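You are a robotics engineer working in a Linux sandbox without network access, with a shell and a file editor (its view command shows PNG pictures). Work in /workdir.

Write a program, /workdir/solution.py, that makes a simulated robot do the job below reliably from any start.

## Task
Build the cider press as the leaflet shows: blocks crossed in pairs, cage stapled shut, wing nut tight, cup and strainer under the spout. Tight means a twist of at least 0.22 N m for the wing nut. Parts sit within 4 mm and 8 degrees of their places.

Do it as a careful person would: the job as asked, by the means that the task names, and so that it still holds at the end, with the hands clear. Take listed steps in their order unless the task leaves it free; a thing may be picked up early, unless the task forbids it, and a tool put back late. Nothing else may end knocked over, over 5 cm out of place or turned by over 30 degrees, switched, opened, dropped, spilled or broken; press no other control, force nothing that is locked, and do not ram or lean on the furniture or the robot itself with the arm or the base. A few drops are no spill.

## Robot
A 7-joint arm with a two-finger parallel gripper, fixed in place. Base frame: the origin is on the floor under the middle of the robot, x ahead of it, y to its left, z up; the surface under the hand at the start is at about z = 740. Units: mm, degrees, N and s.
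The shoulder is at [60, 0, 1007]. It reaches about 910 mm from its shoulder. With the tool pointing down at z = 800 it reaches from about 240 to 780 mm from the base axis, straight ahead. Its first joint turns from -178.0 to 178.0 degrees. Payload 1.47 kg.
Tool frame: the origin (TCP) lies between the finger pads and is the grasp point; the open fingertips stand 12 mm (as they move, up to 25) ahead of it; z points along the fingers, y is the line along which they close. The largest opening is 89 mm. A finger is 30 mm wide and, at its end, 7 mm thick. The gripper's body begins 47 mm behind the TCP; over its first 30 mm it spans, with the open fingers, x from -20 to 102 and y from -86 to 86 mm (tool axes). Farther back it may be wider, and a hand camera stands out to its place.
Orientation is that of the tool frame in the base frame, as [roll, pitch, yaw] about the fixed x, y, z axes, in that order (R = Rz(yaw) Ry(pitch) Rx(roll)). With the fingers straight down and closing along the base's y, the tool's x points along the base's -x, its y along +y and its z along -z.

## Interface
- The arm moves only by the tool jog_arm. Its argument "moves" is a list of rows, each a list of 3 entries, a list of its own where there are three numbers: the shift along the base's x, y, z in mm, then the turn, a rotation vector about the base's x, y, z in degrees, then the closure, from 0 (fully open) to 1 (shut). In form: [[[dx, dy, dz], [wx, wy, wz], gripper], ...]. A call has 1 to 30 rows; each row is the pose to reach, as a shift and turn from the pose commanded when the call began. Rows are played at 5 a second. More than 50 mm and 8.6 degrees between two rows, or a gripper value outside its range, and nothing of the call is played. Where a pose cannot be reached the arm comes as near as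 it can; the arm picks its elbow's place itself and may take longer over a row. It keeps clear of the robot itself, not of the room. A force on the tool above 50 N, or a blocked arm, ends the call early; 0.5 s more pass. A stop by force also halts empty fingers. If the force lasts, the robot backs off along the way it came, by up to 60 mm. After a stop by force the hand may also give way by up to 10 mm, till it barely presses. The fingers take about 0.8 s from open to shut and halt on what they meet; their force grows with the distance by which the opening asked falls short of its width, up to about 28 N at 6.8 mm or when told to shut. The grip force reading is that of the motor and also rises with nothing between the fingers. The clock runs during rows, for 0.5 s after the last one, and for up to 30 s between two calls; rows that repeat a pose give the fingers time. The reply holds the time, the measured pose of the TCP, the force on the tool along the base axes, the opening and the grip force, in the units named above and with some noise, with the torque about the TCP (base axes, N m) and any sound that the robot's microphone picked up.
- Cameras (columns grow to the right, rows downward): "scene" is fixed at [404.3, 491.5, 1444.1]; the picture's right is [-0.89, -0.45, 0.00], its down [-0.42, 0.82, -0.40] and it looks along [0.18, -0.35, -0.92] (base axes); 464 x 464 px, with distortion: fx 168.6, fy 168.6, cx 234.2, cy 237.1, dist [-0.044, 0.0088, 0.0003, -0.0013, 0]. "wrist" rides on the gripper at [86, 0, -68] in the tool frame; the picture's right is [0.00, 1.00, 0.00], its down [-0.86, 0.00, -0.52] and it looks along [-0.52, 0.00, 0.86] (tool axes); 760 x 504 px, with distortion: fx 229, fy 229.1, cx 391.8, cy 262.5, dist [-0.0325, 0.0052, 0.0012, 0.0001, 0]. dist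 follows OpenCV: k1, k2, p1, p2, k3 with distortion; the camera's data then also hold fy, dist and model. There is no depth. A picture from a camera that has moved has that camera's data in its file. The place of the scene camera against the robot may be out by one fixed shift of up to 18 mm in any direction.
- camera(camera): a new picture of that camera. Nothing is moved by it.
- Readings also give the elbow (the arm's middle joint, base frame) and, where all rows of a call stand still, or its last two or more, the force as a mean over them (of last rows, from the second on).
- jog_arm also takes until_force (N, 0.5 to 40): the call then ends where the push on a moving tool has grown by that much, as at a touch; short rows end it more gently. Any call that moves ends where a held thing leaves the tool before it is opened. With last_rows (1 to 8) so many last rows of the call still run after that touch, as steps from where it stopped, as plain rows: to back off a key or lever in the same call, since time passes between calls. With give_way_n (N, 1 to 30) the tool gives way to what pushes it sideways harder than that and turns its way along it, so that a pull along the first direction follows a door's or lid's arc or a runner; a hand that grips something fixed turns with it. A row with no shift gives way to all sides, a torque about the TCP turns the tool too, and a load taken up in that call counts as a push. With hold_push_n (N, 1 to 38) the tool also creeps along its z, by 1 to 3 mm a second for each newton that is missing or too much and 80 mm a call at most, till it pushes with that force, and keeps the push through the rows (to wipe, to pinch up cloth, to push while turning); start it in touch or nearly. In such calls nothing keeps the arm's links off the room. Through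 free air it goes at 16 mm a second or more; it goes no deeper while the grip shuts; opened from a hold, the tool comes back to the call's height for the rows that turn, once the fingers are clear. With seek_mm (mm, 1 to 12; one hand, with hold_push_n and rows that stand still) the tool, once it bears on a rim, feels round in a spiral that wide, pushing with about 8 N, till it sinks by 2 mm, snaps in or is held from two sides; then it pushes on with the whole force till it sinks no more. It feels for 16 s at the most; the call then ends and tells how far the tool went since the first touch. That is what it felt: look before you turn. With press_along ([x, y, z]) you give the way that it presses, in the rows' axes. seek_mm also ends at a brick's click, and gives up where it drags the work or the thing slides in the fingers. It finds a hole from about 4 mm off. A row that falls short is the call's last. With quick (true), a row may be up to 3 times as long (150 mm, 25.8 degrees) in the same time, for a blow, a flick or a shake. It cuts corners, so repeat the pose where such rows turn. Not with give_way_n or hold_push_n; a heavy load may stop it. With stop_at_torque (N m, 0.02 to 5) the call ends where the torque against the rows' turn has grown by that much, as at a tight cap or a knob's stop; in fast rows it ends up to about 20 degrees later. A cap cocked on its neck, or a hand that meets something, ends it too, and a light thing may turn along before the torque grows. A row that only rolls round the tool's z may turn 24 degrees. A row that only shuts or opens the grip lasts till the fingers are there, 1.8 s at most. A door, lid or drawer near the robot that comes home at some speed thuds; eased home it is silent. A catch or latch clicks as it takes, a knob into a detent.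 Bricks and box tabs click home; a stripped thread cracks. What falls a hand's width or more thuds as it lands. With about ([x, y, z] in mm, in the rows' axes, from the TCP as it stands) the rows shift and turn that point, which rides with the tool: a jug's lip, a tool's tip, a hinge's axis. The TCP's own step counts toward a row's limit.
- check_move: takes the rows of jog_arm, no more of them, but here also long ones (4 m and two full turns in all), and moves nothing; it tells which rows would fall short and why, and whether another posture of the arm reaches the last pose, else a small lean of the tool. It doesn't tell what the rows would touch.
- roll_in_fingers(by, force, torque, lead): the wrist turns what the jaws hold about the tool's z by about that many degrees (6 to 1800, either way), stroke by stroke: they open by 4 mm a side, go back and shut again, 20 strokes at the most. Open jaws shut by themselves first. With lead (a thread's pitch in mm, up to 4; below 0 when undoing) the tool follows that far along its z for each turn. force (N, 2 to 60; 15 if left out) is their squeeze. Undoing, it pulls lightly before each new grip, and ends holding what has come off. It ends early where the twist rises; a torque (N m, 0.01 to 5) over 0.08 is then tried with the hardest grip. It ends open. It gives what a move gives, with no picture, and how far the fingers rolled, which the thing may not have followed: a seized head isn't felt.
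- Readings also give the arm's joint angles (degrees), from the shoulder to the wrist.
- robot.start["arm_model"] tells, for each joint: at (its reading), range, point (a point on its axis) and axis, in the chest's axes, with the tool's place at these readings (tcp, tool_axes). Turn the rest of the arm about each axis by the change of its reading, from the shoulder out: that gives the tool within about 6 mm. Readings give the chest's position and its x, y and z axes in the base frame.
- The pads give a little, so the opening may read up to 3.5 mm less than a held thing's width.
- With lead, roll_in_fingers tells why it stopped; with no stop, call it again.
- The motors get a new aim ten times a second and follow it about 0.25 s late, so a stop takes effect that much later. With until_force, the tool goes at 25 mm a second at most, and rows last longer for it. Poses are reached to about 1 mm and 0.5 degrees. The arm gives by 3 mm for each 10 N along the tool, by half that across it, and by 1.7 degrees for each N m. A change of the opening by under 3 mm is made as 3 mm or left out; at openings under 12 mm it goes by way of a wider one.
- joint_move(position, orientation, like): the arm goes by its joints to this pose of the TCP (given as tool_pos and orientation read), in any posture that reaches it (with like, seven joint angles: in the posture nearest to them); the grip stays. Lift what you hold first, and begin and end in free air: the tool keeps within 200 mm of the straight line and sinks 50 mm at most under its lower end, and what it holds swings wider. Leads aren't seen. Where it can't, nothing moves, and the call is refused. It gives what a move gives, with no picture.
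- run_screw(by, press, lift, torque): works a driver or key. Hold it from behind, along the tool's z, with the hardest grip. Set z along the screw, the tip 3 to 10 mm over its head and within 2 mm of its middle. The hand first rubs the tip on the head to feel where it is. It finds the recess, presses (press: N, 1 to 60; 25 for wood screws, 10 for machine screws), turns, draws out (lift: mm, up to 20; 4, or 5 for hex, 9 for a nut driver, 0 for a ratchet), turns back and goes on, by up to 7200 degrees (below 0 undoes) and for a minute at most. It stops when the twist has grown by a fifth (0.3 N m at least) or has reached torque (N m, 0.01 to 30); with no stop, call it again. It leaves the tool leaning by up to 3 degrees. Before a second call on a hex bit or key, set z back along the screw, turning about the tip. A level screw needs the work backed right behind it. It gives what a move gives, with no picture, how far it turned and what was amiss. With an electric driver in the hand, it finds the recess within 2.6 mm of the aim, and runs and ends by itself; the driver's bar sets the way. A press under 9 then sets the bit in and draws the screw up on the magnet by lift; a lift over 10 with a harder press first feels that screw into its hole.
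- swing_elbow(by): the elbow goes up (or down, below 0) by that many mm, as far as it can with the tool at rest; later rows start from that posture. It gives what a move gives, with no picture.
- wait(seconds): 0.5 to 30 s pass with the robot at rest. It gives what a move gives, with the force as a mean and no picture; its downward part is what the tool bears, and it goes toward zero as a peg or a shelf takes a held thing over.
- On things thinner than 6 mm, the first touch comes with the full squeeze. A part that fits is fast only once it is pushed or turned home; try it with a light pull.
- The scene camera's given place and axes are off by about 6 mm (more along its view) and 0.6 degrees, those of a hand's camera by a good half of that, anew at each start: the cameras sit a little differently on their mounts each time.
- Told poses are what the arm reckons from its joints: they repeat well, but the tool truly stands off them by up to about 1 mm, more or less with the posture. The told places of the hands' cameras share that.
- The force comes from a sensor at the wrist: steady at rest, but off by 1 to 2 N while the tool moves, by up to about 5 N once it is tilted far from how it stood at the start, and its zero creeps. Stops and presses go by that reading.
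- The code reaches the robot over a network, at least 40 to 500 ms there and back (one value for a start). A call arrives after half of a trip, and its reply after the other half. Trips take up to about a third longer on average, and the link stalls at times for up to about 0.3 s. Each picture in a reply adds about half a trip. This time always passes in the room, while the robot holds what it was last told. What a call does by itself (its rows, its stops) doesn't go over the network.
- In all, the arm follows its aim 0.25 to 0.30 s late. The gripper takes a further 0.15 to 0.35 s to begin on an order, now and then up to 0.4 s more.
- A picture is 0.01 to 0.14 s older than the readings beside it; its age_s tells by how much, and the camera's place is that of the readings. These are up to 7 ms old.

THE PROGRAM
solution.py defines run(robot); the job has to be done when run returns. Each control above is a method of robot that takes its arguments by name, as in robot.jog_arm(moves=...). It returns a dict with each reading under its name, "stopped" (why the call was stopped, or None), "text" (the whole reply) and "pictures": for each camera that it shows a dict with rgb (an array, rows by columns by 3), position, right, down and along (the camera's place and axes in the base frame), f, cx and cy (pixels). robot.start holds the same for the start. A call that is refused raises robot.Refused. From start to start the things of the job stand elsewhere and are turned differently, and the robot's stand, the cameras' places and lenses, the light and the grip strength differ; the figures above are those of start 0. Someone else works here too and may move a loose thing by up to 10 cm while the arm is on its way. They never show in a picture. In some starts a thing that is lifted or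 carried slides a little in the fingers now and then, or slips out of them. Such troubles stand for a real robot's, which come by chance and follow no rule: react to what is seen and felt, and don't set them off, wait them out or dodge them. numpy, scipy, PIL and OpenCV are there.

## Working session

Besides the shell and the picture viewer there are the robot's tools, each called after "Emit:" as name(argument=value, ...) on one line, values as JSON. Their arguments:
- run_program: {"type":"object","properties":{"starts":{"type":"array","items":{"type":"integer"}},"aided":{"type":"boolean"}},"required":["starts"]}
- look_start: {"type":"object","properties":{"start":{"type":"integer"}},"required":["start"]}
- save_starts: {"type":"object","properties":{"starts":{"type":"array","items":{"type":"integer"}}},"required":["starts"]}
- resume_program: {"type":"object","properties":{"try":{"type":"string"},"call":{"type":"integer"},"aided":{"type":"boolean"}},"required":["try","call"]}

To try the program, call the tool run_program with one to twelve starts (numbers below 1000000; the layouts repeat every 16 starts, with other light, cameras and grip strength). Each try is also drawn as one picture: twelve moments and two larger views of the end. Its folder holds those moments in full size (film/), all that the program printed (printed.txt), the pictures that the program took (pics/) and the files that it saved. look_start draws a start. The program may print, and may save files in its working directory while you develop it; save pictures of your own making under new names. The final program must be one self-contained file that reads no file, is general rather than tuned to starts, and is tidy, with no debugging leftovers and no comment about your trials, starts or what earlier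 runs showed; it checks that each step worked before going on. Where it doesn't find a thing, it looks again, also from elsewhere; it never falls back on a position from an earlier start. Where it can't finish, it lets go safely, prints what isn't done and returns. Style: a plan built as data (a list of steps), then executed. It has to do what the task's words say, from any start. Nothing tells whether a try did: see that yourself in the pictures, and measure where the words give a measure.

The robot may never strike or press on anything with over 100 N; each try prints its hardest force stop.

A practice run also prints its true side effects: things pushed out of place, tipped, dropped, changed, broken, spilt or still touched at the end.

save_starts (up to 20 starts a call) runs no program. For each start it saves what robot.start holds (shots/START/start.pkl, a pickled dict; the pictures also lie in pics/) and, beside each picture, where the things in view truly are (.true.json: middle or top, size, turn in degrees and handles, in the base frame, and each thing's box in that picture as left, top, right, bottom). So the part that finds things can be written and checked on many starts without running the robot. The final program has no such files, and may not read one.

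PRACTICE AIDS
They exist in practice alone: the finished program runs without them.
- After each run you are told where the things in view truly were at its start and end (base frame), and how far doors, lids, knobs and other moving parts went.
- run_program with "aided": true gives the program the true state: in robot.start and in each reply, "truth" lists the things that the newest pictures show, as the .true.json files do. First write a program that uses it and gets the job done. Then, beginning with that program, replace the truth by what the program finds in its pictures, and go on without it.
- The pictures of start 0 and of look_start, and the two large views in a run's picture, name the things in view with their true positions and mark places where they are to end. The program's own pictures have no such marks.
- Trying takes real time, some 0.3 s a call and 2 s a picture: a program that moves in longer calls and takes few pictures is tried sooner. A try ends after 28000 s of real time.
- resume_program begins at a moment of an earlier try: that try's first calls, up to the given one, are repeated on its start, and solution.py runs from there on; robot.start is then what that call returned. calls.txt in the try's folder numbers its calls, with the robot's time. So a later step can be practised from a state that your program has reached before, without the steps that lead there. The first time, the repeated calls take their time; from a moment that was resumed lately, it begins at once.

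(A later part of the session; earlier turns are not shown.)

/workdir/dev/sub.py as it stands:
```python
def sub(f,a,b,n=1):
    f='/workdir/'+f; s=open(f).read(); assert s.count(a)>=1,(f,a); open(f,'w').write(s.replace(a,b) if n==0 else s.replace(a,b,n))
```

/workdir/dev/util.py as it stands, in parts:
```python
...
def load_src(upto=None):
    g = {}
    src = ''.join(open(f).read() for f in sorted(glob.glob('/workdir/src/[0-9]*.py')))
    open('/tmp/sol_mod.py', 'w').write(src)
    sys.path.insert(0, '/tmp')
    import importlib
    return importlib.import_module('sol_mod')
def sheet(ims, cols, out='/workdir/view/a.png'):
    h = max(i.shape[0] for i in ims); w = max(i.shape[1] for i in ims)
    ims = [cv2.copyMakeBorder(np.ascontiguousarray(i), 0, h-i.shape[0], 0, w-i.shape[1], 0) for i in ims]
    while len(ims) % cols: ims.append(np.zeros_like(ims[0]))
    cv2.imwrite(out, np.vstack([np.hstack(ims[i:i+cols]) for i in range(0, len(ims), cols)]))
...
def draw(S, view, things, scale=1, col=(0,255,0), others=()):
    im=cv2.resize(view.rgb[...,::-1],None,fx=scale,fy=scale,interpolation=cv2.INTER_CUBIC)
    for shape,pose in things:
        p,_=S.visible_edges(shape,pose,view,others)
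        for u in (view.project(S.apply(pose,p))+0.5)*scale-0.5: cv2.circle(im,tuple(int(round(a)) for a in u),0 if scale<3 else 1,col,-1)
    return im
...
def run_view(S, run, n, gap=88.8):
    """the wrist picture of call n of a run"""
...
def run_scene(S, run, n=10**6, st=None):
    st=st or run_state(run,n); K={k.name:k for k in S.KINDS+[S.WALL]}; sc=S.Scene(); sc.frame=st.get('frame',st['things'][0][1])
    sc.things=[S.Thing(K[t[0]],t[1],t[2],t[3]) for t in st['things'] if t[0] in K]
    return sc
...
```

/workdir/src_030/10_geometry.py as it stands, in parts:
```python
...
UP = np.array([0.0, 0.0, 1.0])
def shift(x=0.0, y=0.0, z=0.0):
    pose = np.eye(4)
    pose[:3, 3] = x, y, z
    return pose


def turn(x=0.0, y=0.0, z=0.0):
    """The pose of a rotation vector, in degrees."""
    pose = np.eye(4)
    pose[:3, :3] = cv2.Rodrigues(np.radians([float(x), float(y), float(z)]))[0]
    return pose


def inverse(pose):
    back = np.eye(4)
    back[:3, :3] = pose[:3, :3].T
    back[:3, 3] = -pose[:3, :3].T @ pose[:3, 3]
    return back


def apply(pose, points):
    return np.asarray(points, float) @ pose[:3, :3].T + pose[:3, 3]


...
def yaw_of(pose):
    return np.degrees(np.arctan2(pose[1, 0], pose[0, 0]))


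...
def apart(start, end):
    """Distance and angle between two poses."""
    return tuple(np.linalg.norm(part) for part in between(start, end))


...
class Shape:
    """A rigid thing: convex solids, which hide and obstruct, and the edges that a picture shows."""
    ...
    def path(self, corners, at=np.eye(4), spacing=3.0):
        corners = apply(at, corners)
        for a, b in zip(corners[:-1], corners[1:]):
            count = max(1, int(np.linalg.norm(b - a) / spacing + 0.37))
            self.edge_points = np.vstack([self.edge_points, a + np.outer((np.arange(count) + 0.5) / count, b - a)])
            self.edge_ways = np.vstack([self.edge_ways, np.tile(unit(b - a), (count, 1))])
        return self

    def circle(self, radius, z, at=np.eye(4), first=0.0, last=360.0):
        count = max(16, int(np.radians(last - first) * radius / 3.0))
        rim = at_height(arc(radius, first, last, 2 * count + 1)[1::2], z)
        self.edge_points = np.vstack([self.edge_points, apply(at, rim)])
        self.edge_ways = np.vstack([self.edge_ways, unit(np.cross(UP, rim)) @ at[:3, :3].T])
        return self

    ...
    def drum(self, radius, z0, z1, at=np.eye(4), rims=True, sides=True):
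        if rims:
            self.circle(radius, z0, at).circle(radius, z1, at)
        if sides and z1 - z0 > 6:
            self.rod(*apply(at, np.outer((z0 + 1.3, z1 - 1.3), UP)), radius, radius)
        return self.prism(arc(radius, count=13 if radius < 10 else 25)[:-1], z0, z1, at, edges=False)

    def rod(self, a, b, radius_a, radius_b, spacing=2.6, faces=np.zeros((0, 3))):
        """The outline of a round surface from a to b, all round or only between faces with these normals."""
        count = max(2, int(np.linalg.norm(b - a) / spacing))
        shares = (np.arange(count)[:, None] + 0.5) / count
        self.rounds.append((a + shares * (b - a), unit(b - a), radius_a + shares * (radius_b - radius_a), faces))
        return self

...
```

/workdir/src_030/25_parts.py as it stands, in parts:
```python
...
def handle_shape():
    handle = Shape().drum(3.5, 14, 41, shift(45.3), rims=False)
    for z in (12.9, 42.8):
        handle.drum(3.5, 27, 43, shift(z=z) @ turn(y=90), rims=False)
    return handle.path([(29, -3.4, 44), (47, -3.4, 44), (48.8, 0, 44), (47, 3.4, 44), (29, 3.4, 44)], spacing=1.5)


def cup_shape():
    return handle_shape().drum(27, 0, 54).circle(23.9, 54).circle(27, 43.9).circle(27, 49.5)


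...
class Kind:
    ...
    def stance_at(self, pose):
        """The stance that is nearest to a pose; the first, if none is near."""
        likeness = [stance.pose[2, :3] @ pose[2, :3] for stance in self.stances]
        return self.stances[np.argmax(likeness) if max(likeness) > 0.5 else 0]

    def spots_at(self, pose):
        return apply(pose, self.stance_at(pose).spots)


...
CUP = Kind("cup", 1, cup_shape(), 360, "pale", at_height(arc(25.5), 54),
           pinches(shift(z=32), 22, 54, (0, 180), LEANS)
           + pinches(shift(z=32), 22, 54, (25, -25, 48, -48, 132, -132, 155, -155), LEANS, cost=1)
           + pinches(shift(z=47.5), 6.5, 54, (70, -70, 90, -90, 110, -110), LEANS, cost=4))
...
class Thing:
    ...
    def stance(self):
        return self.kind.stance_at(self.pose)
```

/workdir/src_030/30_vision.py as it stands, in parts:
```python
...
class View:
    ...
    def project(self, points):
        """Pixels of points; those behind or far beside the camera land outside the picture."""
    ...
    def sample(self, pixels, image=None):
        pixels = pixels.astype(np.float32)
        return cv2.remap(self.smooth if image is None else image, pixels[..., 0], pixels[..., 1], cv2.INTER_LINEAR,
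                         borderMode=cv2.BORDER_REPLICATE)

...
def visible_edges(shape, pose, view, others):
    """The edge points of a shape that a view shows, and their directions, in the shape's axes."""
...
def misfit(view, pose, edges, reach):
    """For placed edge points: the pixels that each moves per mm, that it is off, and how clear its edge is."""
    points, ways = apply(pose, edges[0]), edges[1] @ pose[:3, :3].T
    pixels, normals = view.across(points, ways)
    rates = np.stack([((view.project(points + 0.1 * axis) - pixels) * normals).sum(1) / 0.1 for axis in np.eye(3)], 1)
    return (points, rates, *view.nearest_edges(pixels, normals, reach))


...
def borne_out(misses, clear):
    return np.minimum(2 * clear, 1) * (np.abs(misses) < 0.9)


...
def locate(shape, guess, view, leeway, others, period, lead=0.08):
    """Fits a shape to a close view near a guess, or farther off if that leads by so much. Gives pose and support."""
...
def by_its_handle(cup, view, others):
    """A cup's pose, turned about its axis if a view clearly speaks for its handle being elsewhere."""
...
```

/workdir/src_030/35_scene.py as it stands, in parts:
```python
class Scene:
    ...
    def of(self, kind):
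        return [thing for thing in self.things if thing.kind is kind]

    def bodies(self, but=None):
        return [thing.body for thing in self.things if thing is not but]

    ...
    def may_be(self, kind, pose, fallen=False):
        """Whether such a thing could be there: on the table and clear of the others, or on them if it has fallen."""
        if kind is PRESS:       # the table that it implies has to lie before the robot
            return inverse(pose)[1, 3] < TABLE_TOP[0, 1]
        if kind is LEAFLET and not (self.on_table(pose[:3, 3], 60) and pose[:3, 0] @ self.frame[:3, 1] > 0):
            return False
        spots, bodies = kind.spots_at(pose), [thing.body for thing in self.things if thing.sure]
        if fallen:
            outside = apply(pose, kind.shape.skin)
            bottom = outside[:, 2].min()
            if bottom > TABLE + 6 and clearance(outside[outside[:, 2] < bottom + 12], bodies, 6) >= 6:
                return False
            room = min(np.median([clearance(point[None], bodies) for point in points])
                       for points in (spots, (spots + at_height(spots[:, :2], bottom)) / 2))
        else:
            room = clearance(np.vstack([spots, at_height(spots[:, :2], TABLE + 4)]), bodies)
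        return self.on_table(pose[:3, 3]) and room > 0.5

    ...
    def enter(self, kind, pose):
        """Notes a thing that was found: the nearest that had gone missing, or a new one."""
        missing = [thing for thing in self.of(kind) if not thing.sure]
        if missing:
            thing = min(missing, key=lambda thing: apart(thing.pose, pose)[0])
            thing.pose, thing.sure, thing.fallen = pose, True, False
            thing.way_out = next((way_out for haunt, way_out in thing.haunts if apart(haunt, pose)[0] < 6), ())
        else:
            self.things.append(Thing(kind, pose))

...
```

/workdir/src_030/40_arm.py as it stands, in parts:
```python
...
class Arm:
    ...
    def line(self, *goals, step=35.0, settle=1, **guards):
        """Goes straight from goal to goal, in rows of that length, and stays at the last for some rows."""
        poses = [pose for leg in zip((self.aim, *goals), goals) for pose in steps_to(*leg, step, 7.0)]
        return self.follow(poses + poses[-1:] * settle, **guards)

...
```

```bash
cd /workdir && cat dev/log.py; cat dev/util.py
```

```text
# ---- development logging (not part of the final program)
import time, pickle, traceback
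np.set_printoptions(precision=1, suppress=True, linewidth=200)
_log = open('log.txt', 'w'); _n = [0]; _T0 = time.time(); _B = [None]
def L(*a): print('[%d]' % _n[0], *a, file=_log, flush=True)
class _Robot:
    def __init__(s, r): s.r, s.start, s.Refused = r, r.start, r.Refused
    def __getattr__(s, name):
        def call(**k):
            try: out = getattr(s.r, name)(**k)
            except s.r.Refused as e:
                _n[0] += 1; L('REFUSED', name, e); raise
            _n[0] += 1
            if name != 'camera':
                extra = {a: b for a, b in k.items() if a not in ('moves', 'position', 'orientation', 'like')}
                snd = [l for l in out['text'].split('\n') if 'sound' in l or 'heard' in l]
                if out['stopped'] or extra or snd or name not in ('jog_arm', 'joint_move') or VERBOSE:
                    L('  ', name, extra or '', np.array(out['tool_pos']), 'F', np.array(out['wrist_force']), 'gap', out['finger_gap'], out['stopped'] or '', *snd)
            return out
        return call
VERBOSE = False
_names = {id(k.shape): k.name for k in KINDS}
def _draw(view, shape, pose, others, tag):
    p, _ = visible_edges(shape, pose, view, others)
    u = view.project(apply(pose, p)); im = cv2.resize(view.rgb[..., ::-1], None, fx=2, fy=2, interpolation=cv2.INTER_CUBIC)
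    for a in (u + 0.5) * 2 - 0.5: cv2.circle(im, (int(round(a[0])), int(round(a[1]))), 1, (0, 255, 0), -1)
    cv2.imwrite('f%03d_%s.jpg' % (_n[0], tag.replace(' ', '_')), im)
_locate = locate
def locate(shape, guess, view, leeway, others, period, *a):
    pose, sup = _locate(shape, guess, view, leeway, others, period, *a)
    d, r = between(guess, pose); nm = _names.get(id(shape))
    L('   locate', nm, d, r, 'sup %.2f' % sup)
    _draw(view, shape, pose, others, str(nm))
    if sup < 0.6 or np.linalg.norm(d) > 4: _keep(view, 'loc', name=nm, guess=guess, pose=pose)
    return pose, sup
_locate_held = locate_held
def locate_held(shape, guess, point, view, others):
    pose, slid = _locate_held(shape, guess, point, view, others)
    nm = _names.get(id(shape)); R = view.tool[:3, :3].T
    L('   held', nm, R @ (apply(pose, point) - apply(guess, point)), R @ between(guess, pose)[1], 'SLID' if slid else '')
    _draw(view, shape, pose, others, 'held_' + str(nm))
    if slid: _keep(view, 'held', name=nm, guess=guess, pose=pose, point=point)
    return pose, slid
def _pack(view): return dict(rgb=view.rgb, tool=view.tool, mount=view.mount, gap=view.gap, focus=view.focus, centre=view.centre, warp=view.warp)
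def _keep(view, tag, **k):
    pickle.dump(dict(view=_pack(view), state=_state(_B[0]), **k), open('k%03d_%s.pkl' % (_n[0], tag), 'wb'))
def _wrap(cls, name, before=None, after=None):
    f = getattr(cls, name)
    def g(self, *a, **k):
        if before: before(self, *a, **k)
        try: out = f(self, *a, **k)
        except Setback as e:
            if not getattr(e, 'told', 0): L('SETBACK in', name, ':', e); e.told = 1
            raise
        if after: after(self, out, *a, **k)
        return out
    setattr(cls, name, g)
def _lean(p): return round(-np.degrees(np.arcsin(p[2, 0])))
def _state(b):
    return dict(things=[(t.kind.name, t.pose, t.sure, t.built) for t in b.scene.things], mount=b.arm.mount, told=b.arm.told_mount, frame=b.scene.frame, offset=b.arm.offset)
def _before_do(b, step):
    _B[0] = b
    L('STEP', step.name, 't=%.0f real=%.0f' % (b.arm.reading['t'], time.time() - _T0)); pickle.dump(_state(b), open('state%03d.pkl' % _n[0], 'wb'))
def _after_put(b, out, tr, exact=False):
    d, r = between(tr.place.pose(tr.put.angle), b.just_seen.pose); L('  placed off', d, r)
_update = Scene.update
def _upd(sc, view, centre):
    old = [(t, t.pose, t.sure) for t in sc.things]; n = len(sc.things)
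    _update(sc, view, centre)
    ch = [(t.kind.name, p[:2, 3], t.pose[:2, 3], s, t.sure) for t, p, s in old if s != t.sure or apart(p, t.pose)[0] > 4] + [('new', t.kind.name, t.pose[:2, 3]) for t in sc.things[n:]]
    if ch: L('   update', *ch); _keep(view, 'upd', centre=centre)
Scene.update = _upd
_wrap(Builder, 'do', _before_do)
_wrap(Builder, 'take', lambda b, th, tr: L(' take', th.kind.name, th.pose[:3, 3], round(yaw_of(th.pose)), 'lean', _lean(tr.take.way[-1]), '->', _lean(tr.put.way[-1]), 'skew', tr.grip.skew, 'w', tr.grip.width, 'cost %.1f' % tr.cost, '' if tr.place.supports else 'RELAY'),
      lambda b, o, th, tr: L('  gap', b.arm.gap, 'of', tr.grip.width))
_wrap(Builder, 'put', None, _after_put)
_wrap(Builder, 'lower', None, lambda b, way, tr: L('  lowered, short by', *between(b.arm.pose, way[-1]), 'offset', b.arm.offset))
for _m in ('install', 'tighten', 'let_go', 'grasp', 'travel', 'put_aside', 'carry'): _wrap(Builder, _m)
def _after_find(b, o, th):
    if th.falls: L('  found', th.kind.name, th.middle, 'stance', th.kind.stances.index(th.stance), 'up', th.pose[2, :3] * 10, 'way_out' if th.way_out else '')
_wrap(Builder, 'find_again', None, _after_find)
_wrap(Builder, 'make_room', lambda b, th: L(' make room for', th.kind.name))
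_wrap(Builder, 'shove', lambda b, th, v, push: L(' SHOVE', th.kind.name, th.middle, push, 'lean', _lean(v.way[-1])))
_wrap(Builder, 'lose', lambda b, th: L(' LOSE', th.kind.name, b.arm.pose[:3, 3], 't=%.0f' % b.arm.reading['t']))
_wrap(Builder, 'skim', None, lambda b, o, r: L('  skim', o, 'q', b.arm.angles))
_wrap(Planner, 'route', None, lambda p, r, st, *a: L('  route', len(r), [int(x[2, 3] - TABLE) for x in r[::3]]) if r else L('  NO ROUTE'))
_search = Scene.search
def _srch(sc, views, frame, half, kinds=KINDS, least=0.8):
    if len(views) > 1 and any(t.fallen for t in sc.things):
        pickle.dump(dict(views=[_pack(v) for v in views], state=_state(_B[0]), frame=frame, half=half, haunts=[(t.kind.name, t.haunts) for t in sc.things if t.fallen]), open('k%03d_fall.pkl' % _n[0], 'wb'))
    _search(sc, views, frame, half, kinds, least)
Scene.search = _srch
_wrap(Builder, 'survey', lambda b, *a: L(' survey', *a))
_wrap(Builder, 'wring', None, lambda b, o, idle: L('  wring', o, 'idle %.2f twist %.2f' % (idle, b.arm.twist)))
_wrap(Builder, 'prepare', None, lambda b, o, st: L('press', b.press.pose[:3, 3], '%.2f' % yaw_of(b.press.pose), 'mount', *between(np.eye(4), inverse(b.arm.told_mount) @ b.arm.mount), 'offset', b.arm.offset, 'missing', [k.name for k in KINDS if len(b.scene.of(k)) < k.count]))
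_run = run
def run(robot):
    try: _run(_Robot(robot))
    except Exception: L(traceback.format_exc()); print('crashed')
    if _B[0]: pickle.dump(_state(_B[0]), open('state_end.pkl', 'wb'))
    L('END real=%.0f' % (time.time() - _T0))
import sys, pickle, json, glob, time, os
import numpy as np, cv2
def load_src(upto=None):
    g = {}
    src = ''.join(open(f).read() for f in sorted(glob.glob('/workdir/src/[0-9]*.py')))
    open('/tmp/sol_mod.py', 'w').write(src)
    sys.path.insert(0, '/tmp')
    import importlib
    return importlib.import_module('sol_mod')
def sheet(ims, cols, out='/workdir/view/a.png'):
    h = max(i.shape[0] for i in ims); w = max(i.shape[1] for i in ims)
    ims = [cv2.copyMakeBorder(np.ascontiguousarray(i), 0, h-i.shape[0], 0, w-i.shape[1], 0) for i in ims]
    while len(ims) % cols: ims.append(np.zeros_like(ims[0]))
    cv2.imwrite(out, np.vstack([np.hstack(ims[i:i+cols]) for i in range(0, len(ims), cols)]))
class FakeRobot:
    def __init__(s, start): s.start = start
def truth(s):
    out = {}
    for f in glob.glob('/workdir/shots/%d/pics/000_*.true.json' % s):
        for t in json.load(open(f))['things']: out[(t['name'], tuple(t['centre']))] = t
    return list(out.values())
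def draw(S, view, things, scale=1, col=(0,255,0), others=()):
    im=cv2.resize(view.rgb[...,::-1],None,fx=scale,fy=scale,interpolation=cv2.INTER_CUBIC)
    for shape,pose in things:
        p,_=S.visible_edges(shape,pose,view,others)
        for u in (view.project(S.apply(pose,p))+0.5)*scale-0.5: cv2.circle(im,tuple(int(round(a)) for a in u),0 if scale<3 else 1,col,-1)
    return im
def survey_views(S, s):
    d=pickle.load(open(f'/workdir/runs/008_start{s}/survey.pkl','rb'))
    arm=S.Arm(FakeRobot(d['start'])); views=[arm.view_of(p) for p in d['pics']]
    f=f'/tmp/cal_{s}.pkl'
    if not os.path.exists(f):
        K=S.KINDS['press']
        ch=S.Chart(S.shift(450,0,740),(300,450),views[:1],[])
        pose=next(ch.matches(K.shape,360,np.eye(4)))[0]
        pose,m,sup=S.calibrate(K.shape,pose,views[6:]); pickle.dump((pose,m),open(f,'wb'))
    pose,m=pickle.load(open(f,'rb'))
    for v in views: v.mount=m
    arm.mount=m
    return arm,views,pose
def run_state(run, n=10**6):
    fs=[f for f in sorted(glob.glob(f'/workdir/runs/{run}/state[0-9]*.pkl'))]
    return pickle.load(open([f for f in fs if int(f[-7:-4])<=n and int(f[-7:-4])>0][-1] if n>=int(fs[1][-7:-4]) else fs[1],'rb'))
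def run_view(S, run, n, gap=88.8):
    """the wrist picture of call n of a run"""
    calls=[int(l.split()[0]) for l in open(f'/workdir/runs/{run}/calls.txt') if 'camera' in l]
    refused=[int(l[1:l.index(']')]) for l in open(f'/workdir/runs/{run}/log.txt') if 'REFUSED' in l]
    total=sum(1 for _ in open(f'/workdir/runs/{run}/calls.txt'))
    pics=sorted(glob.glob(f'/workdir/runs/{run}/pics/*_wrist.png'),key=lambda f:int(os.path.basename(f).split('_')[0]))[1:]
    f=pics[calls.index(n-sum(r<n for r in refused))]
    p=json.load(open(f[:-3]+'json')); p['rgb']=cv2.imread(f)[...,::-1]
    st=run_state(run,n)
    return S.View(p,S.told_camera(p)@S.inverse(st['told']),st['mount'],gap)
def run_scene(S, run, n=10**6, st=None):
    st=st or run_state(run,n); K={k.name:k for k in S.KINDS+[S.WALL]}; sc=S.Scene(); sc.frame=st.get('frame',st['things'][0][1])
    sc.things=[S.Thing(K[t[0]],t[1],t[2],t[3]) for t in st['things'] if t[0] in K]
    return sc
def unpack(S, v):
    w=S.View.__new__(S.View); w.rgb=np.ascontiguousarray(v['rgb']); w.smooth=cv2.GaussianBlur(w.rgb.astype(np.float32),(0,0),0.6)
    for k in ('tool','mount','gap','focus','centre','warp'): setattr(w,k,v[k])
    return w
def drops(kind=None, run='017'):
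    for f in sorted(glob.glob(f'/workdir/runs/{run}_start*/drop*.pkl')):
        d=pickle.load(open(f,'rb')); d['id']=f.split('_start')[1].replace('/drop','.')[:-4]
        if kind is None or d['kind'] in kind: yield d
def first_survey(S, run):
    lines=open(f'/workdir/runs/{run}/log.txt').read().split('\n'); num=lambda l:int(l[1:l.index(']')])
    n0=[num(l) for l in lines if ' survey' in l][0]; refused=[num(l) for l in lines if 'REFUSED' in l]
    calls=[int(l.split()[0]) for l in open(f'/workdir/runs/{run}/calls.txt') if 'camera' in l]
    ns=[n for n in range(n0+1,n0+60) if n not in refused and n-sum(r<n for r in refused) in calls][:8]
    return [run_view(S,run,n) for n in ns]
```

```bash
cd /workdir && awk '/STEP cup/,/STEP strainer/' runs/030_start90/log.txt | cut -c1-170 | head -90; ls runs/030_start93/k*fall* | head -8; cat dev/t_k.py | head -40
```

```text
[580] STEP cup t=1062 real=2613
[584]  take cup [266.  113.2 740.5] 179 lean 35 -> 35 skew 0 w 54 cost 12.4 
[588]    jog_arm {'until_force': 10} [237.3 147.4 854.5] F [0.2 0.  1.3] gap 76.0 
[589]    locate cup [-0.4 -1.1 -0.1] [-0.  -0.1  0.7] sup 0.71
[590]    jog_arm {'until_force': 8} [261.6 116.2 798.1] F [ 0.1 -0.1  1.2] gap 76.0 
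[592]   gap 53.9 of 54
[592]   route 56 [133, 191, 257, 290, 291, 283, 283, 281, 257, 244, 251, 282, 286, 293, 292, 292, 282, 279, 218]
[595]    swing_elbow {'by': 60} [445.6 266.5 990.1] F [ 0.   0.4 -0.4] gap 53.9 
[597]    swing_elbow {'by': 60} [ 490.8  113.9 1030.7] F [-0.1  0.  -0.5] gap 53.9 
[599]    swing_elbow {'by': 60} [406.8 -26.9 955. ] F [-0.3 -0.3 -0.1] gap 53.9 
[599]   skim True q [-12.8 -36.2  -6.2 158.9  38.6  45.6  94.6]
[600]    held cup [-0.1 -0.3 -0.1] [-0.   0.4  0. ] 
[602]    jog_arm {'until_force': 10} [406.3 -27.1 853.4] F [-0.2 -0.5 -0.3] gap 53.9 
[603]    held cup [-0.3 -0.3  0. ] [0.  0.4 0.1] 
[605]    jog_arm {'until_force': 8} [405.4   4.3 814.9] F [-0.3 -0.4 -0.2] gap 53.9 
[605]   lowered, short by [-0.3  0.1 -0.6] [0.2 0.1 0.3] offset [ 0.6 -1.   0.7]
[608]    locate cup [ 0.2  0.3 -0.1] [ 0.1 -0.   0.3] sup 0.75
[608] SETBACK in put : the cup is off its place
[608]  make room for cup
[608] SETBACK in install : there is no safe grip on the cup
[616]  make room for cup
[616] SETBACK in install : there is no safe grip on the cup
[623]  make room for cup
[623] SETBACK in install : there is no safe grip on the cup
[630]  make room for cup
[630] SETBACK in install : there is no safe grip on the cup
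[637]  make room for cup
[637] SETBACK in install : there is no safe grip on the cup
[644]  make room for cup
[644] SETBACK in install : there is no safe grip on the cup
[651]  take cup [410.2   8.1 756.3] -91 lean 12 -> 12 skew 0 w 54 cost 0.2 
[655]    jog_arm {'until_force': 10} [409.4 -25.8 852.3] F [-0.4  0.4  0.5] gap 75.1 
[656]    locate cup [ 0.3 -0.9  0.4] [ 0.2 -0.1  0.2] sup 0.93
[657]    jog_arm {'until_force': 8} [409.5   5.7 812.7] F [-0.3  0.5  0.5] gap 75.1 
[659]   gap 53.9 of 54
[659]   route 5 [132, 189]
[660]   skim True q [-12.4 -19.    1.2 142.7  14.2  59.3  71.2]
[661]    held cup [ 0.3 -0.3  0.2] [-0.2 -0.1 -0.1] 
[663]    jog_arm {'until_force': 10} [408.7 -25.8 852.7] F [-0.4  0.4 -0.5] gap 53.9 
[664]    held cup [ 0.3 -0.3  0.3] [-0.2 -0.1 -0.1] 
[666]    jog_arm {'until_force': 8} [410.1   6.5 813. ] F [-0.4  0.3  0.5] gap 53.9 
[666]   lowered, short by [-0.3 -0.  -0.3] [-0.  -0.2  0.1] offset [ 0.4 -0.9  0.8]
[669]    locate cup [0.4 0.4 0.3] [0.  0.1 0. ] sup 0.92
[670]   placed off [0.3 0.3 0.2] [ 0.   0.1 -0.1]
[670] STEP strainer t=1310 real=3124
runs/030_start93/k1005_fall.pkl
runs/030_start93/k1021_fall.pkl
runs/030_start93/k1028_fall.pkl
runs/030_start93/k1044_fall.pkl
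runs/030_start93/k1051_fall.pkl
runs/030_start93/k1067_fall.pkl
runs/030_start93/k1074_fall.pkl
runs/030_start93/k1090_fall.pkl
# usage: t_k.py run kNNN_fall.pkl : the views of a search for a fallen thing, with what is then found
import sys; sys.path.insert(0,'/workdir/dev')
from util import *
S=load_src(); np.set_printoptions(precision=1,suppress=True,linewidth=190)
d=pickle.load(open(f'/workdir/runs/{sys.argv[1]}/{sys.argv[2]}','rb')); views=[unpack(S,v) for v in d['views']]
sc=run_scene(S,None,st=d['state']); lost=[t for t in sc.things if not t.sure]
for t in lost:
    t.fallen=True; t.haunts=next((h for n,h in d['haunts'] if n==t.kind.name),())
print('lost',[(t.kind.name,t.middle) for t in lost])
_c=S.Scene.candidates
def cands(s,kind,lying,chart,least,fallen):
    for m,p in _c(s,kind,lying,chart,least,fallen):
        print('   cand %.2f'%m,kind.name,S.apply(p,kind.shape.middle),round(S.yaw_of(p)),'stance',kind.stances.index(kind.stance_at(p))); yield m,p
S.Scene.candidates=cands
sc.search(views,d['frame'],d['half'],list({t.kind for t in lost}))
print('found',[(t.kind.name,t.middle,t.sure) for t in lost])
ims=[]
for v in views[:4]:
    im=draw(S,v,[t.body for t in sc.things if t.kind is not S.WALL and t not in lost],1,(0,255,0))
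    for t in lost:
        p,_=S.visible_edges(*t.body,v,[])
        for u in v.project(S.apply(t.pose,p)): cv2.circle(im,tuple(int(round(a)) for a in u),0,(0,0,255),-1)
    ims.append(im)
sheet(ims,2)
```

```bash
cd /workdir && cat > dev/t_90.py <<'E'
import sys; sys.path.insert(0,'/workdir/dev')
from util import *
S=load_src(); np.set_printoptions(precision=1,suppress=True,linewidth=190)
run='030_start90'
sc=run_scene(S,run,600); press=sc.of(S.PRESS)[0]; cup=sc.of(S.CUP)[0]
goal=press.pose@S.shift(S.CUP_X,0,S.BOARD)
ims=[]
for n,g in ((608,63),(669,63)):
    v=run_view(S,run,n,g)
    pose,sup=S.locate(S.CUP.shape,goal,v,(3,3,.5,.3,.3,4),sc.bodies(cup),360,.25)
    out=S.by_its_handle(pose,v,sc.bodies(cup))
    def ev(angle):
        turned=pose@S.turn(z=angle)
        edges=S.visible_edges(S.HANDLE,turned,v,[(S.CUP.shape,turned),*sc.bodies(cup)])
        return ((S.borne_out(*S.misfit(v,turned,edges,1.5)[2:])-0.5).sum(),len(edges[0])) if len(edges[0]) else (0.0,0)
    print(n,sup,S.yaw_of(pose),S.yaw_of(out)); print([(a,round(ev(a)[0],1),ev(a)[1]) for a in range(-180,180,3) if ev(a)[0]>1 or abs(a)<7])
    im=draw(S,v,[(S.HANDLE,out)],3,(0,0,255)); u=v.project(pose[:3,3][None]+[0,0,30])[0]*3
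    ims.append(im[max(int(u[1])-300,0):int(u[1])+300,int(u[0])-350:int(u[0])+350])
sheet(ims,2)
E
python3 dev/t_90.py
```

```text
608 0.7738442618229687 -89.65498822790349 -89.65498822790349
[(-6, np.float32(-16.3), 56), (-3, np.float32(-12.6), 57), (0, np.float32(-3.7), 57), (3, np.float32(-12.3), 57), (6, np.float32(-10.8), 57), (168, np.float32(2.0), 4), (171, np.float32(1.5), 5)]
669 0.9177745871885886 -89.98468544713508 -89.98468544713508
[(-6, np.float32(-19.4), 61), (-3, np.float32(-28.6), 61), (0, np.float32(26.0), 62), (3, np.float32(-26.2), 61), (6, np.float32(-14.8), 61)]
```

View /workdir/view/a.png

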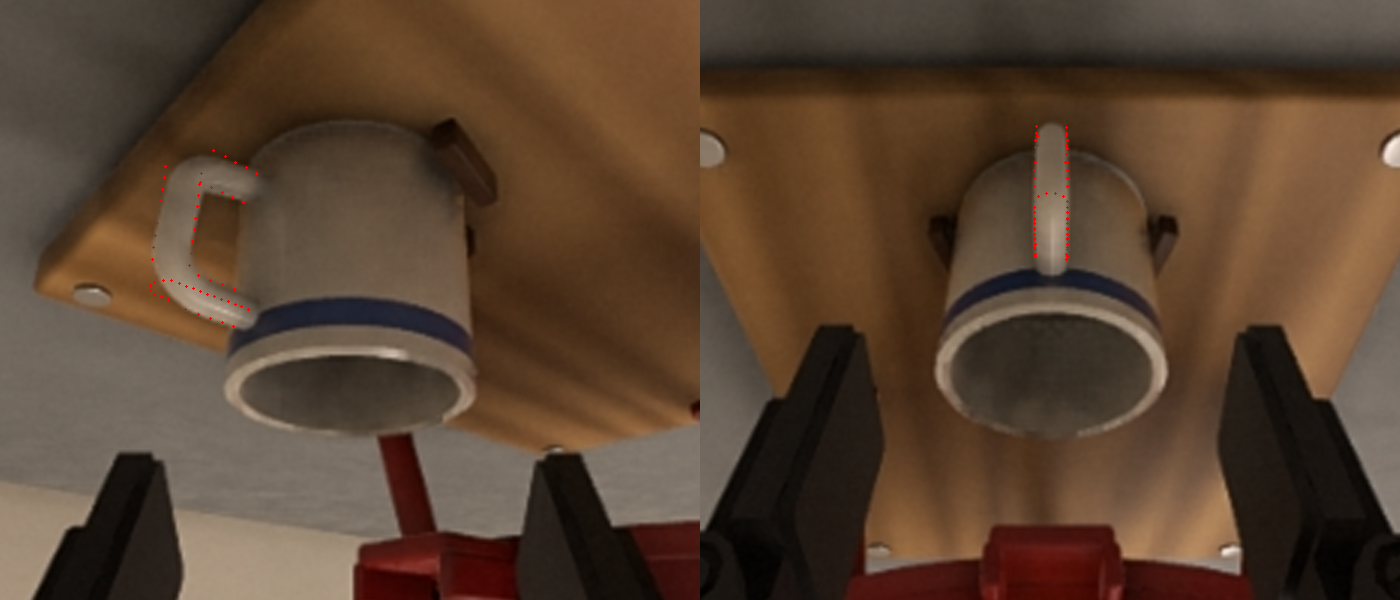

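```bash
cd /workdir && cat dev/t_cup.py; sed -n 85,222p src/10_geometry.py
```

```text
import sys,re; sys.path.insert(0,'/workdir/dev')
from util import *
S=load_src(); np.set_printoptions(precision=1,suppress=True,linewidth=190)
def ev(pose,view,others,angle):
    t=pose@S.turn(z=angle); e=S.visible_edges(S.HANDLE,t,view,[(S.CUP.shape,t),*others])
    if not len(e[0]): return 0.,0
    return (S.borne_out(*S.misfit(view,t,e,1.5)[2:])-0.5).sum(),len(e[0])
for run in sorted(glob.glob('/workdir/runs/02[279]_start*')):
    run=os.path.basename(run); L=open(f'/workdir/runs/{run}/log.txt').read().split('\n'); num=lambda l:int(l[1:l.index(']')])
    i=[k for k,l in enumerate(L) if 'STEP cup' in l]
    if not i: continue
    seg=L[i[0]:]; j=[k for k,l in enumerate(seg) if 'STEP strainer' in l][0]; seg=seg[:j]
    if any('SETBACK' in l or 'RELAY' in l for l in seg): continue
    sc=run_scene(S,run,num(seg[0])); cup=sc.of(S.CUP)[0]; oth=sc.bodies(cup)
    ns=[num(l) for l in seg if 'take cup' in l][:1]+[num(l) for l in seg if 'locate cup' in l]
    out=[]
    for n,g,p in ((ns[0],70,cup.pose),(ns[1],76,cup.pose),(ns[-1],63,sc.of(S.PRESS)[0].pose@S.PLAN[-2].pose)):
        v=run_view(S,run,n,g); p,s=S.fit(S.CUP.shape,p,[v],(4,4,1,.5,.5,4),oth); t0=time.time()
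        A=np.arange(-180,180,3); E=np.array([ev(p,v,oth,a) for a in A]); near=np.abs(A)<=6; far=np.abs(A)>15
        out.append('%5.1f/%3d far %5.1f @%4d'%(E[near,0].max(),E[60,1],E[far,0].max(),A[far][E[far,0].argmax()]))
    print(run[:3],run[9:],' | '.join(out),'%.1fs'%(time.time()-t0),flush=True)
    count = max(1, int(np.ceil(max(np.linalg.norm(by) / length, np.linalg.norm(spin) / angle))))
    return [moved(start, by * share, spin * share) for share in np.arange(1, count + 1) / count]


def arc(radius, first=0.0, last=360.0, count=25):
    angles = np.radians(np.linspace(first, last, count))
    return radius * np.c_[np.cos(angles), np.sin(angles)]


def at_height(outline, z):
    return np.c_[outline, np.full(len(outline), float(z))]


def skin(corners, spacing):
    """Points all over the surface of a convex solid."""
    points = []
    for a, b, c in corners[ConvexHull(corners).simplices]:
        count = int(max(np.linalg.norm([b - a, c - a, c - b], axis=1)) / (spacing / 2)) + 1
        points += [a + (i * (b - a) + j * (c - a)) / count for i in range(count + 1) for j in range(count + 1 - i)]
    points = np.vstack([corners, points])
    thinned = np.unique(np.floor(points / spacing), axis=0, return_index=True)[1]
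    return np.vstack([corners, points[thinned]])


class Shape:
    """A rigid thing: convex solids, which hide and obstruct, and the edges that a picture shows."""

    def __init__(self, gleams=False):
        self.gleams, self.hulls, self.rounds = gleams, [], []
        self.edge_points, self.edge_ways = np.zeros((0, 3)), np.zeros((0, 3))
        self.planes, self.first_plane = np.zeros((0, 4)), []

    def solid(self, corners, at=np.eye(4)):
        corners = apply(at, corners)
        faces = ConvexHull(corners).equations
        faces = faces[np.unique(faces.round(3) + 0.0, axis=0, return_index=True)[1]]
        self.hulls.append(corners)
        self.first_plane.append(len(self.planes))
        self.planes = np.vstack([self.planes, faces])
        self.corners = np.vstack(self.hulls)
        self.middle, self.half = (self.corners.min(0) + self.corners.max(0)) / 2, np.ptp(self.corners, axis=0) / 2
        self.radius = np.linalg.norm(self.corners - self.middle, axis=1).max()
        return self

    def path(self, corners, at=np.eye(4), spacing=3.0):
        corners = apply(at, corners)
        for a, b in zip(corners[:-1], corners[1:]):
            count = max(1, int(np.linalg.norm(b - a) / spacing + 0.37))
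            self.edge_points = np.vstack([self.edge_points, a + np.outer((np.arange(count) + 0.5) / count, b - a)])
            self.edge_ways = np.vstack([self.edge_ways, np.tile(unit(b - a), (count, 1))])
        return self

    def circle(self, radius, z, at=np.eye(4), first=0.0, last=360.0):
        count = max(16, int(np.radians(last - first) * radius / 3.0))
        rim = at_height(arc(radius, first, last, 2 * count + 1)[1::2], z)
        self.edge_points = np.vstack([self.edge_points, apply(at, rim)])
        self.edge_ways = np.vstack([self.edge_ways, unit(np.cross(UP, rim)) @ at[:3, :3].T])
        return self

    def prism(self, outline, z0, z1, at=np.eye(4), edges=True):
        low, high = at_height(outline, z0), at_height(outline, z1)
        if edges:
            for corners in [np.vstack([low, low[:1]]), np.vstack([high, high[:1]]), *zip(low, high)]:
                self.path(corners, at)
        return self.solid(np.vstack([low, high]), at)

    def box(self, x0, x1, y0, y1, z0, z1, at=np.eye(4), edges=True):
        return self.prism([(x0, y0), (x1, y0), (x1, y1), (x0, y1)], z0, z1, at, edges)

    def drum(self, radius, z0, z1, at=np.eye(4), rims=True, sides=True):
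        if rims:
            self.circle(radius, z0, at).circle(radius, z1, at)
        if sides and z1 - z0 > 6:
            self.rod(*apply(at, np.outer((z0 + 1.3, z1 - 1.3), UP)), radius, radius)
        return self.prism(arc(radius, count=13 if radius < 10 else 25)[:-1], z0, z1, at, edges=False)

    def rod(self, a, b, radius_a, radius_b, spacing=2.6, faces=np.zeros((0, 3))):
        """The outline of a round surface from a to b, all round or only between faces with these normals."""
        count = max(2, int(np.linalg.norm(b - a) / spacing))
        shares = (np.arange(count)[:, None] + 0.5) / count
        self.rounds.append((a + shares * (b - a), unit(b - a), radius_a + shares * (radius_b - radius_a), faces))
        return self

    def rounded_box(self, half_sizes, radius, at):
        signs = np.array(list(product((-1, 1), repeat=3)))
        inner = apply(at, signs * (np.array(half_sizes) - radius))
        for a, b in zip(*np.nonzero(np.triu(signs @ signs.T == 1))):
            self.rod(inner[a], inner[b], radius, radius, 1.8, (at[:3, :3] * signs[a]).T[signs[a] == signs[b]])
        ball = radius * unit(np.array(list(product((-1, 0, 1), repeat=3)), float))
        return self.solid((inner[:, None] + ball @ at[:3, :3].T).reshape(-1, 3))

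    @cached_property
    def skin(self):
        return np.vstack([skin(hull, 9.0) for hull in self.hulls])

    def laid(self, pose):
        """The pose, turned like this one, in which the shape lies on z = 0 with its middle over the origin."""
        return shift(*-apply(pose, self.middle)[:2], -apply(pose, self.corners)[:, 2].min()) @ pose

    def edges(self, eye):
        """Points on the edges and outlines that an eye there may see, and their directions."""
        points, ways = [self.edge_points], [self.edge_ways]
        for line, axis, radii, faces in self.rounds:
            toward = eye - line[0] - axis * ((eye - line[0]) @ axis)
            sine = radii.mean() / max(np.linalg.norm(toward), 1e-6)
            for side in (-1, 1) if sine < 0.8 else ():
                out = sine * unit(toward) + side * np.sqrt(1 - sine ** 2) * np.cross(axis, unit(toward))
                if (faces @ out > -0.01).all():
                    points.append(line + radii * out)
                    ways.append(np.tile(unit(points[-1][-1] - points[-1][0]), (len(line), 1)))
        return np.vstack(points), np.vstack(ways)

    def distance(self, points):
        """How far, at least, each point lies outside."""
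        heights = points @ self.planes[:, :3].T + self.planes[:, 3]
        return np.maximum.reduceat(heights, self.first_plane, axis=1).min(1)

    def hides(self, eye, points, grow=-0.35):
        """Which points the solids, grown by that much, hide from the eye."""
        start = points @ self.planes[:, :3].T + self.planes[:, 3] - grow
        rate = unit(eye - points) @ self.planes[:, :3].T
        cross = -start / np.where(np.abs(rate) < 1e-9, 1e-9, rate)
        entering = rate <= -1e-9
        enter = np.maximum.reduceat(np.where(entering, cross, 0.0), self.first_plane, axis=1)
        leave = np.minimum.reduceat(np.where(entering, np.inf, cross), self.first_plane, axis=1)
        leave = np.minimum(leave, np.linalg.norm(eye - points, axis=1)[:, None])
        return (leave > np.maximum(enter, 0.0) + 0.05).any(1)


def clearance(points, bodies, far=20.0):
    """How near points come to these (shape, pose) bodies; far, if they keep farther off than that."""
    least = far
    for shape, pose in bodies:
        local = apply(inverse(pose), points)
        local = local[(np.abs(local - shape.middle) < shape.half + least).all(1)]
        if len(local):
            least = min(least, shape.distance(local).min())
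    return least
```

```bash
cd /workdir && cat > dev/t_90b.py <<'E'
import sys; sys.path.insert(0,'/workdir/dev')
from util import *
S=load_src(); np.set_printoptions(precision=1,suppress=True,linewidth=190)
run='030_start90'
sc=run_scene(S,run,600); press=sc.of(S.PRESS)[0]; cup=sc.of(S.CUP)[0]
goal=press.pose@S.shift(S.CUP_X,0,S.BOARD)
v=run_view(S,run,608,63)
pose,sup=S.locate(S.CUP.shape,goal,v,(3,3,.5,.3,.3,4),sc.bodies(cup),360,.25)
# rectify the handle's plane
xs,zs=np.meshgrid(np.arange(20,56,0.06),np.arange(54,2,-0.06))
P=S.apply(pose,np.c_[xs.ravel(),0*xs.ravel(),zs.ravel()])
im=v.sample(v.project(P).reshape(*xs.shape,2))[...,::-1]
im=np.clip(im*1.6,0,255).astype(np.uint8).copy()
for x in range(20,56,5): cv2.line(im,(int((x-20)/.06),0),(int((x-20)/.06),900),(0,255,0),1); cv2.putText(im,str(x),(int((x-20)/.06),15),0,.5,(255,255,255))
for z in range(5,55,5): cv2.line(im,(0,int((54-z)/.06)),(900,int((54-z)/.06)),(0,255,0),1); cv2.putText(im,str(z),(0,int((54-z)/.06)),0,.5,(255,255,255))
print(S.apply(S.inverse(pose),v.eye))
cv2.imwrite('view/a.png',im)
E
python3 dev/t_90b.py
```

```text
[  92.9 -106.6  106.6]
```

View /workdir/view/a.png

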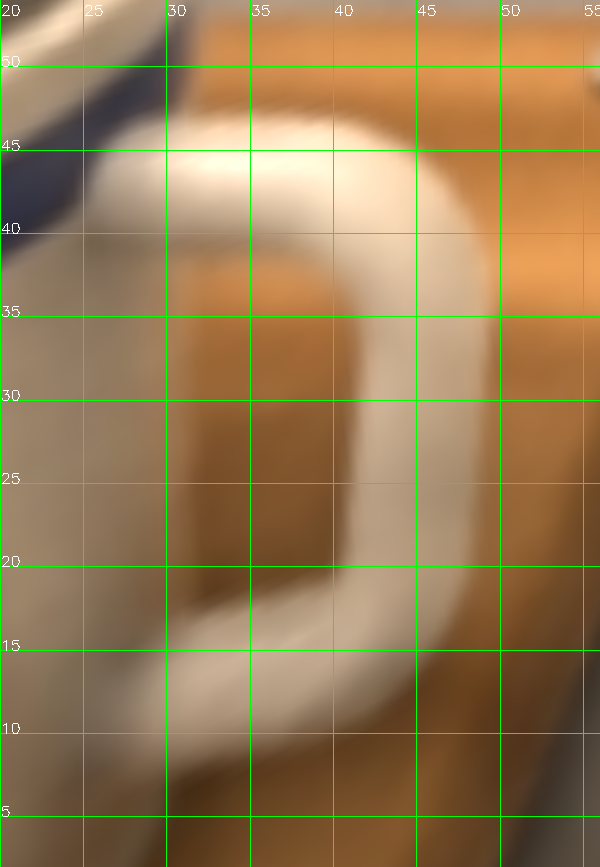

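```bash
cd /workdir && python3 - <<'E'
import sys; sys.path.insert(0,'dev')
from sub import sub
sub('src/25_parts.py','''    handle = Shape().drum(3.5, 14, 41, shift(45.3), rims=False)
    for z in (12.9, 42.8):
        handle.drum(3.5, 27, 43, shift(z=z) @ turn(y=90), rims=False)
    return handle.path([(29, -3.4, 44), (47, -3.4, 44), (48.8, 0, 44), (47, 3.4, 44), (29, 3.4, 44)], spacing=1.5)
''','''    handle = Shape()
    line = np.array([(27, 11.5), (38, 14.4), (43, 17.6), (44.7, 22), (45.3, 35.5), (43.9, 40.3), (39.5, 43), (27, 43)])
    for (x, z), (dx, dz) in zip(line, np.diff(line, axis=0)):
        at, length = shift(x, 0, z) @ turn(y=np.degrees(np.arctan2(dx, dz))), np.hypot(dx, dz)
        handle.drum(3.5, 0, length, at, rims=False, sides=False).rod(at[:3, 3], apply(at, length * UP), 3.5, 3.5, 1.8)
    return handle
''')
sub('src/25_parts.py','''    return handle_shape().drum(27, 0, 54).circle(23.9, 54).circle(27, 43.9).circle(27, 49.5)''','''    cup = handle_shape().drum(27, 0, 54).circle(23.9, 54).circle(27, 43.9).circle(27, 49.5)
    return cup.path([(29, -3.4, 44), (47, -3.4, 44), (48.8, 0, 44), (47, 3.4, 44), (29, 3.4, 44)], spacing=1.5)''')
E
sed -i "s/02\[279\]_start/0[23][0279]_start/" dev/t_cup.py; python3 dev/t_90.py; timeout 560 python3 dev/t_cup.py 2>&1 | tail -50
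```

```text
608 0.7953294622590429 -89.59709976179388 -89.59709976179388
[(-6, np.float32(-10.9), 55), (-3, np.float32(-19.6), 55), (0, np.float32(20.4), 55), (3, np.float32(-14.5), 55), (6, np.float32(-13.8), 55), (174, np.float32(2.1), 11)]
669 0.9230668353117575 -89.99171638464927 -89.99171638464927
[(-6, np.float32(-17.0), 47), (-3, np.float32(-23.4), 48), (0, np.float32(25.0), 50), (3, np.float32(-21.5), 47), (6, np.float32(-15.5), 47)]
022 53   9.5/ 29 far  -8.3 @  21 |  22.0/ 44 far   1.1 @-150 |  24.0/ 48 far   0.5 @-159 0.6s
022 54   4.5/ 31 far  -4.6 @-135 |  18.0/ 40 far   0.5 @-159 |  21.0/ 48 far   1.0 @-156 0.7s
022 56   9.0/ 26 far  -0.5 @ -24 |  21.0/ 44 far   0.5 @-168 |  21.5/ 45 far   0.0 @-180 0.7s
022 57  13.5/ 27 far   7.3 @-168 |  18.5/ 39 far   0.5 @-168 |  21.0/ 46 far   0.0 @-180 0.4s
022 58  21.0/ 50 far   1.9 @  78 |  26.5/ 55 far   4.0 @ 177 |  20.2/ 55 far   1.0 @ 177 0.4s
022 59  19.0/ 38 far  -6.5 @-153 |  20.1/ 51 far   0.0 @ 135 |  23.6/ 52 far   1.0 @-180 0.4s
022 60  15.5/ 31 far  -6.1 @ -21 |  20.0/ 40 far   1.0 @-165 |  22.0/ 44 far   0.0 @-180 0.4s
022 61  17.0/ 34 far   1.2 @ -36 |  17.1/ 50 far   0.2 @-165 |  16.8/ 52 far   0.2 @-114 0.4s
027 56  10.0/ 26 far  -4.2 @ -27 |  20.0/ 42 far   0.5 @-171 |  22.5/ 47 far   0.0 @-180 0.4s
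027 64  12.5/ 31 far  -3.2 @  48 |  21.0/ 42 far   1.0 @ 144 |  25.0/ 50 far   0.5 @ 159 0.4s
027 67   3.0/ 33 far  -7.7 @  21 |  22.0/ 44 far   1.5 @-159 |  21.0/ 44 far   0.1 @ 138 0.4s
027 68  18.0/ 36 far   3.2 @ -24 |  18.6/ 50 far   0.7 @-141 |  22.8/ 52 far   1.5 @-126 0.5s
027 69   8.0/ 28 far  -5.3 @ -18 |  19.5/ 41 far   2.2 @-147 |  22.0/ 44 far   0.8 @ 138 0.5s
027 70   5.5/ 31 far  -3.6 @-108 |  21.0/ 44 far   0.6 @ 150 |  24.0/ 48 far   0.0 @-180 0.4s
027 72   5.0/ 26 far  -4.5 @ -24 |  21.0/ 44 far   0.5 @-165 |  22.5/ 45 far   1.4 @-135 0.6s
029 73   1.0/ 36 far  15.0 @ 177 | -12.4/ 48 far   2.5 @-180 | -14.6/ 51 far   1.0 @-180 0.6s
029 74  21.1/ 50 far   0.3 @  39 |  24.5/ 55 far   5.0 @ 171 |  17.6/ 55 far   0.0 @  90 0.5s
029 75  19.0/ 38 far  -7.1 @ 111 |  19.9/ 52 far   0.5 @ 132 |  22.9/ 52 far   1.0 @-171 0.5s
029 76  14.5/ 31 far  -5.9 @-102 |  17.5/ 39 far   0.5 @-162 |  19.0/ 44 far   1.0 @-156 0.6s
029 77  16.5/ 33 far   5.6 @ -27 |  18.5/ 50 far   0.5 @-171 |  22.6/ 52 far   1.8 @-114 0.4s
029 79  14.5/ 29 far   8.7 @-111 |  18.8/ 44 far   0.5 @-171 |  23.0/ 46 far   0.0 @-180 0.4s
029 80   4.5/ 31 far  -5.2 @  54 |  22.0/ 44 far   0.3 @ 162 |  23.0/ 48 far   0.0 @-180 0.5s
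029 83   3.5/ 37 far  -1.8 @  21 |  20.0/ 42 far   0.5 @-168 |  21.0/ 48 far   1.0 @-156 0.6s
029 84  19.0/ 38 far   4.1 @ -24 |  23.0/ 50 far   1.0 @-138 |  23.4/ 52 far   2.7 @-111 0.5s
030 85  10.0/ 30 far  -6.2 @ -21 |  20.5/ 43 far   0.9 @-144 |  24.0/ 48 far   1.0 @ 156 0.4s
030 86   7.5/ 31 far  -7.5 @-117 |  17.5/ 41 far   0.5 @-159 |  20.5/ 47 far   1.0 @-156 0.4s
030 88  10.0/ 26 far  -2.3 @ -24 |  20.0/ 42 far   0.5 @-165 |  23.0/ 46 far   0.2 @-135 0.4s
030 89  13.5/ 27 far   8.8 @-165 |  19.0/ 38 far   1.5 @-159 |  20.5/ 43 far   0.0 @-180 0.4s
030 91  16.5/ 33 far  -4.0 @ 123 |  18.2/ 52 far   1.0 @ 177 |  25.0/ 52 far   1.5 @-162 0.4s
030 92  15.5/ 31 far  -7.8 @ -18 |  21.0/ 44 far   0.5 @-165 |  24.0/ 48 far   0.0 @-180 0.9s
030 95  10.0/ 24 far   4.5 @-108 |  17.0/ 38 far   0.5 @-168 |  20.8/ 44 far   0.0 @-180 0.9s
030 96   4.5/ 31 far  -5.0 @  39 |  21.2/ 44 far   0.2 @-162 |  25.0/ 50 far   0.0 @-180 0.8s
```

```bash
cd /workdir && ls runs/030_start93/k4* runs/030_start93/k5[01]*; python3 dev/t_k.py 030_start93 k499_fall.pkl; python3 - <<'E'
import sys; sys.path.insert(0,'dev')
from sub import sub
sub('src/35_scene.py','''        spots, bodies = kind.spots_at(pose), [thing.body for thing in self.things if thing.sure]
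''','''        if any(thing.fallen and thing.haunt_at(pose) for thing in self.of(kind)):
            return True
        spots, bodies = kind.spots_at(pose), [thing.body for thing in self.things if thing.sure]
''')
sub('src/35_scene.py','''            thing.way_out = next((way_out for haunt, way_out in thing.haunts if apart(haunt, pose)[0] < 6), ())
''','''            _, thing.way_out = thing.haunt_at(pose) or (pose, ())
''')
sub('src/25_parts.py','''        return self.kind.stance_at(self.pose)
''','''        return self.kind.stance_at(self.pose)

    def haunt_at(self, pose):
        return next((haunt for haunt in self.haunts if apart(haunt[0], pose)[0] < 6), None)
''')
E
python3 dev/t_k.py 030_start93 k499_fall.pkl
```

```text
runs/030_start93/k425_loc.pkl
runs/030_start93/k438_fall.pkl
runs/030_start93/k459_fall.pkl
runs/030_start93/k499_fall.pkl
runs/030_start93/k515_fall.pkl
lost [('staple', array([ 546.2, -359.3,  746. ]))]
found [('staple', array([ 546.2, -359.3,  746. ]), False)]
lost [('staple', array([ 546.2, -359.3,  746. ]))]
found [('staple', array([ 553.6, -373.6,  769.9]), True)]
```

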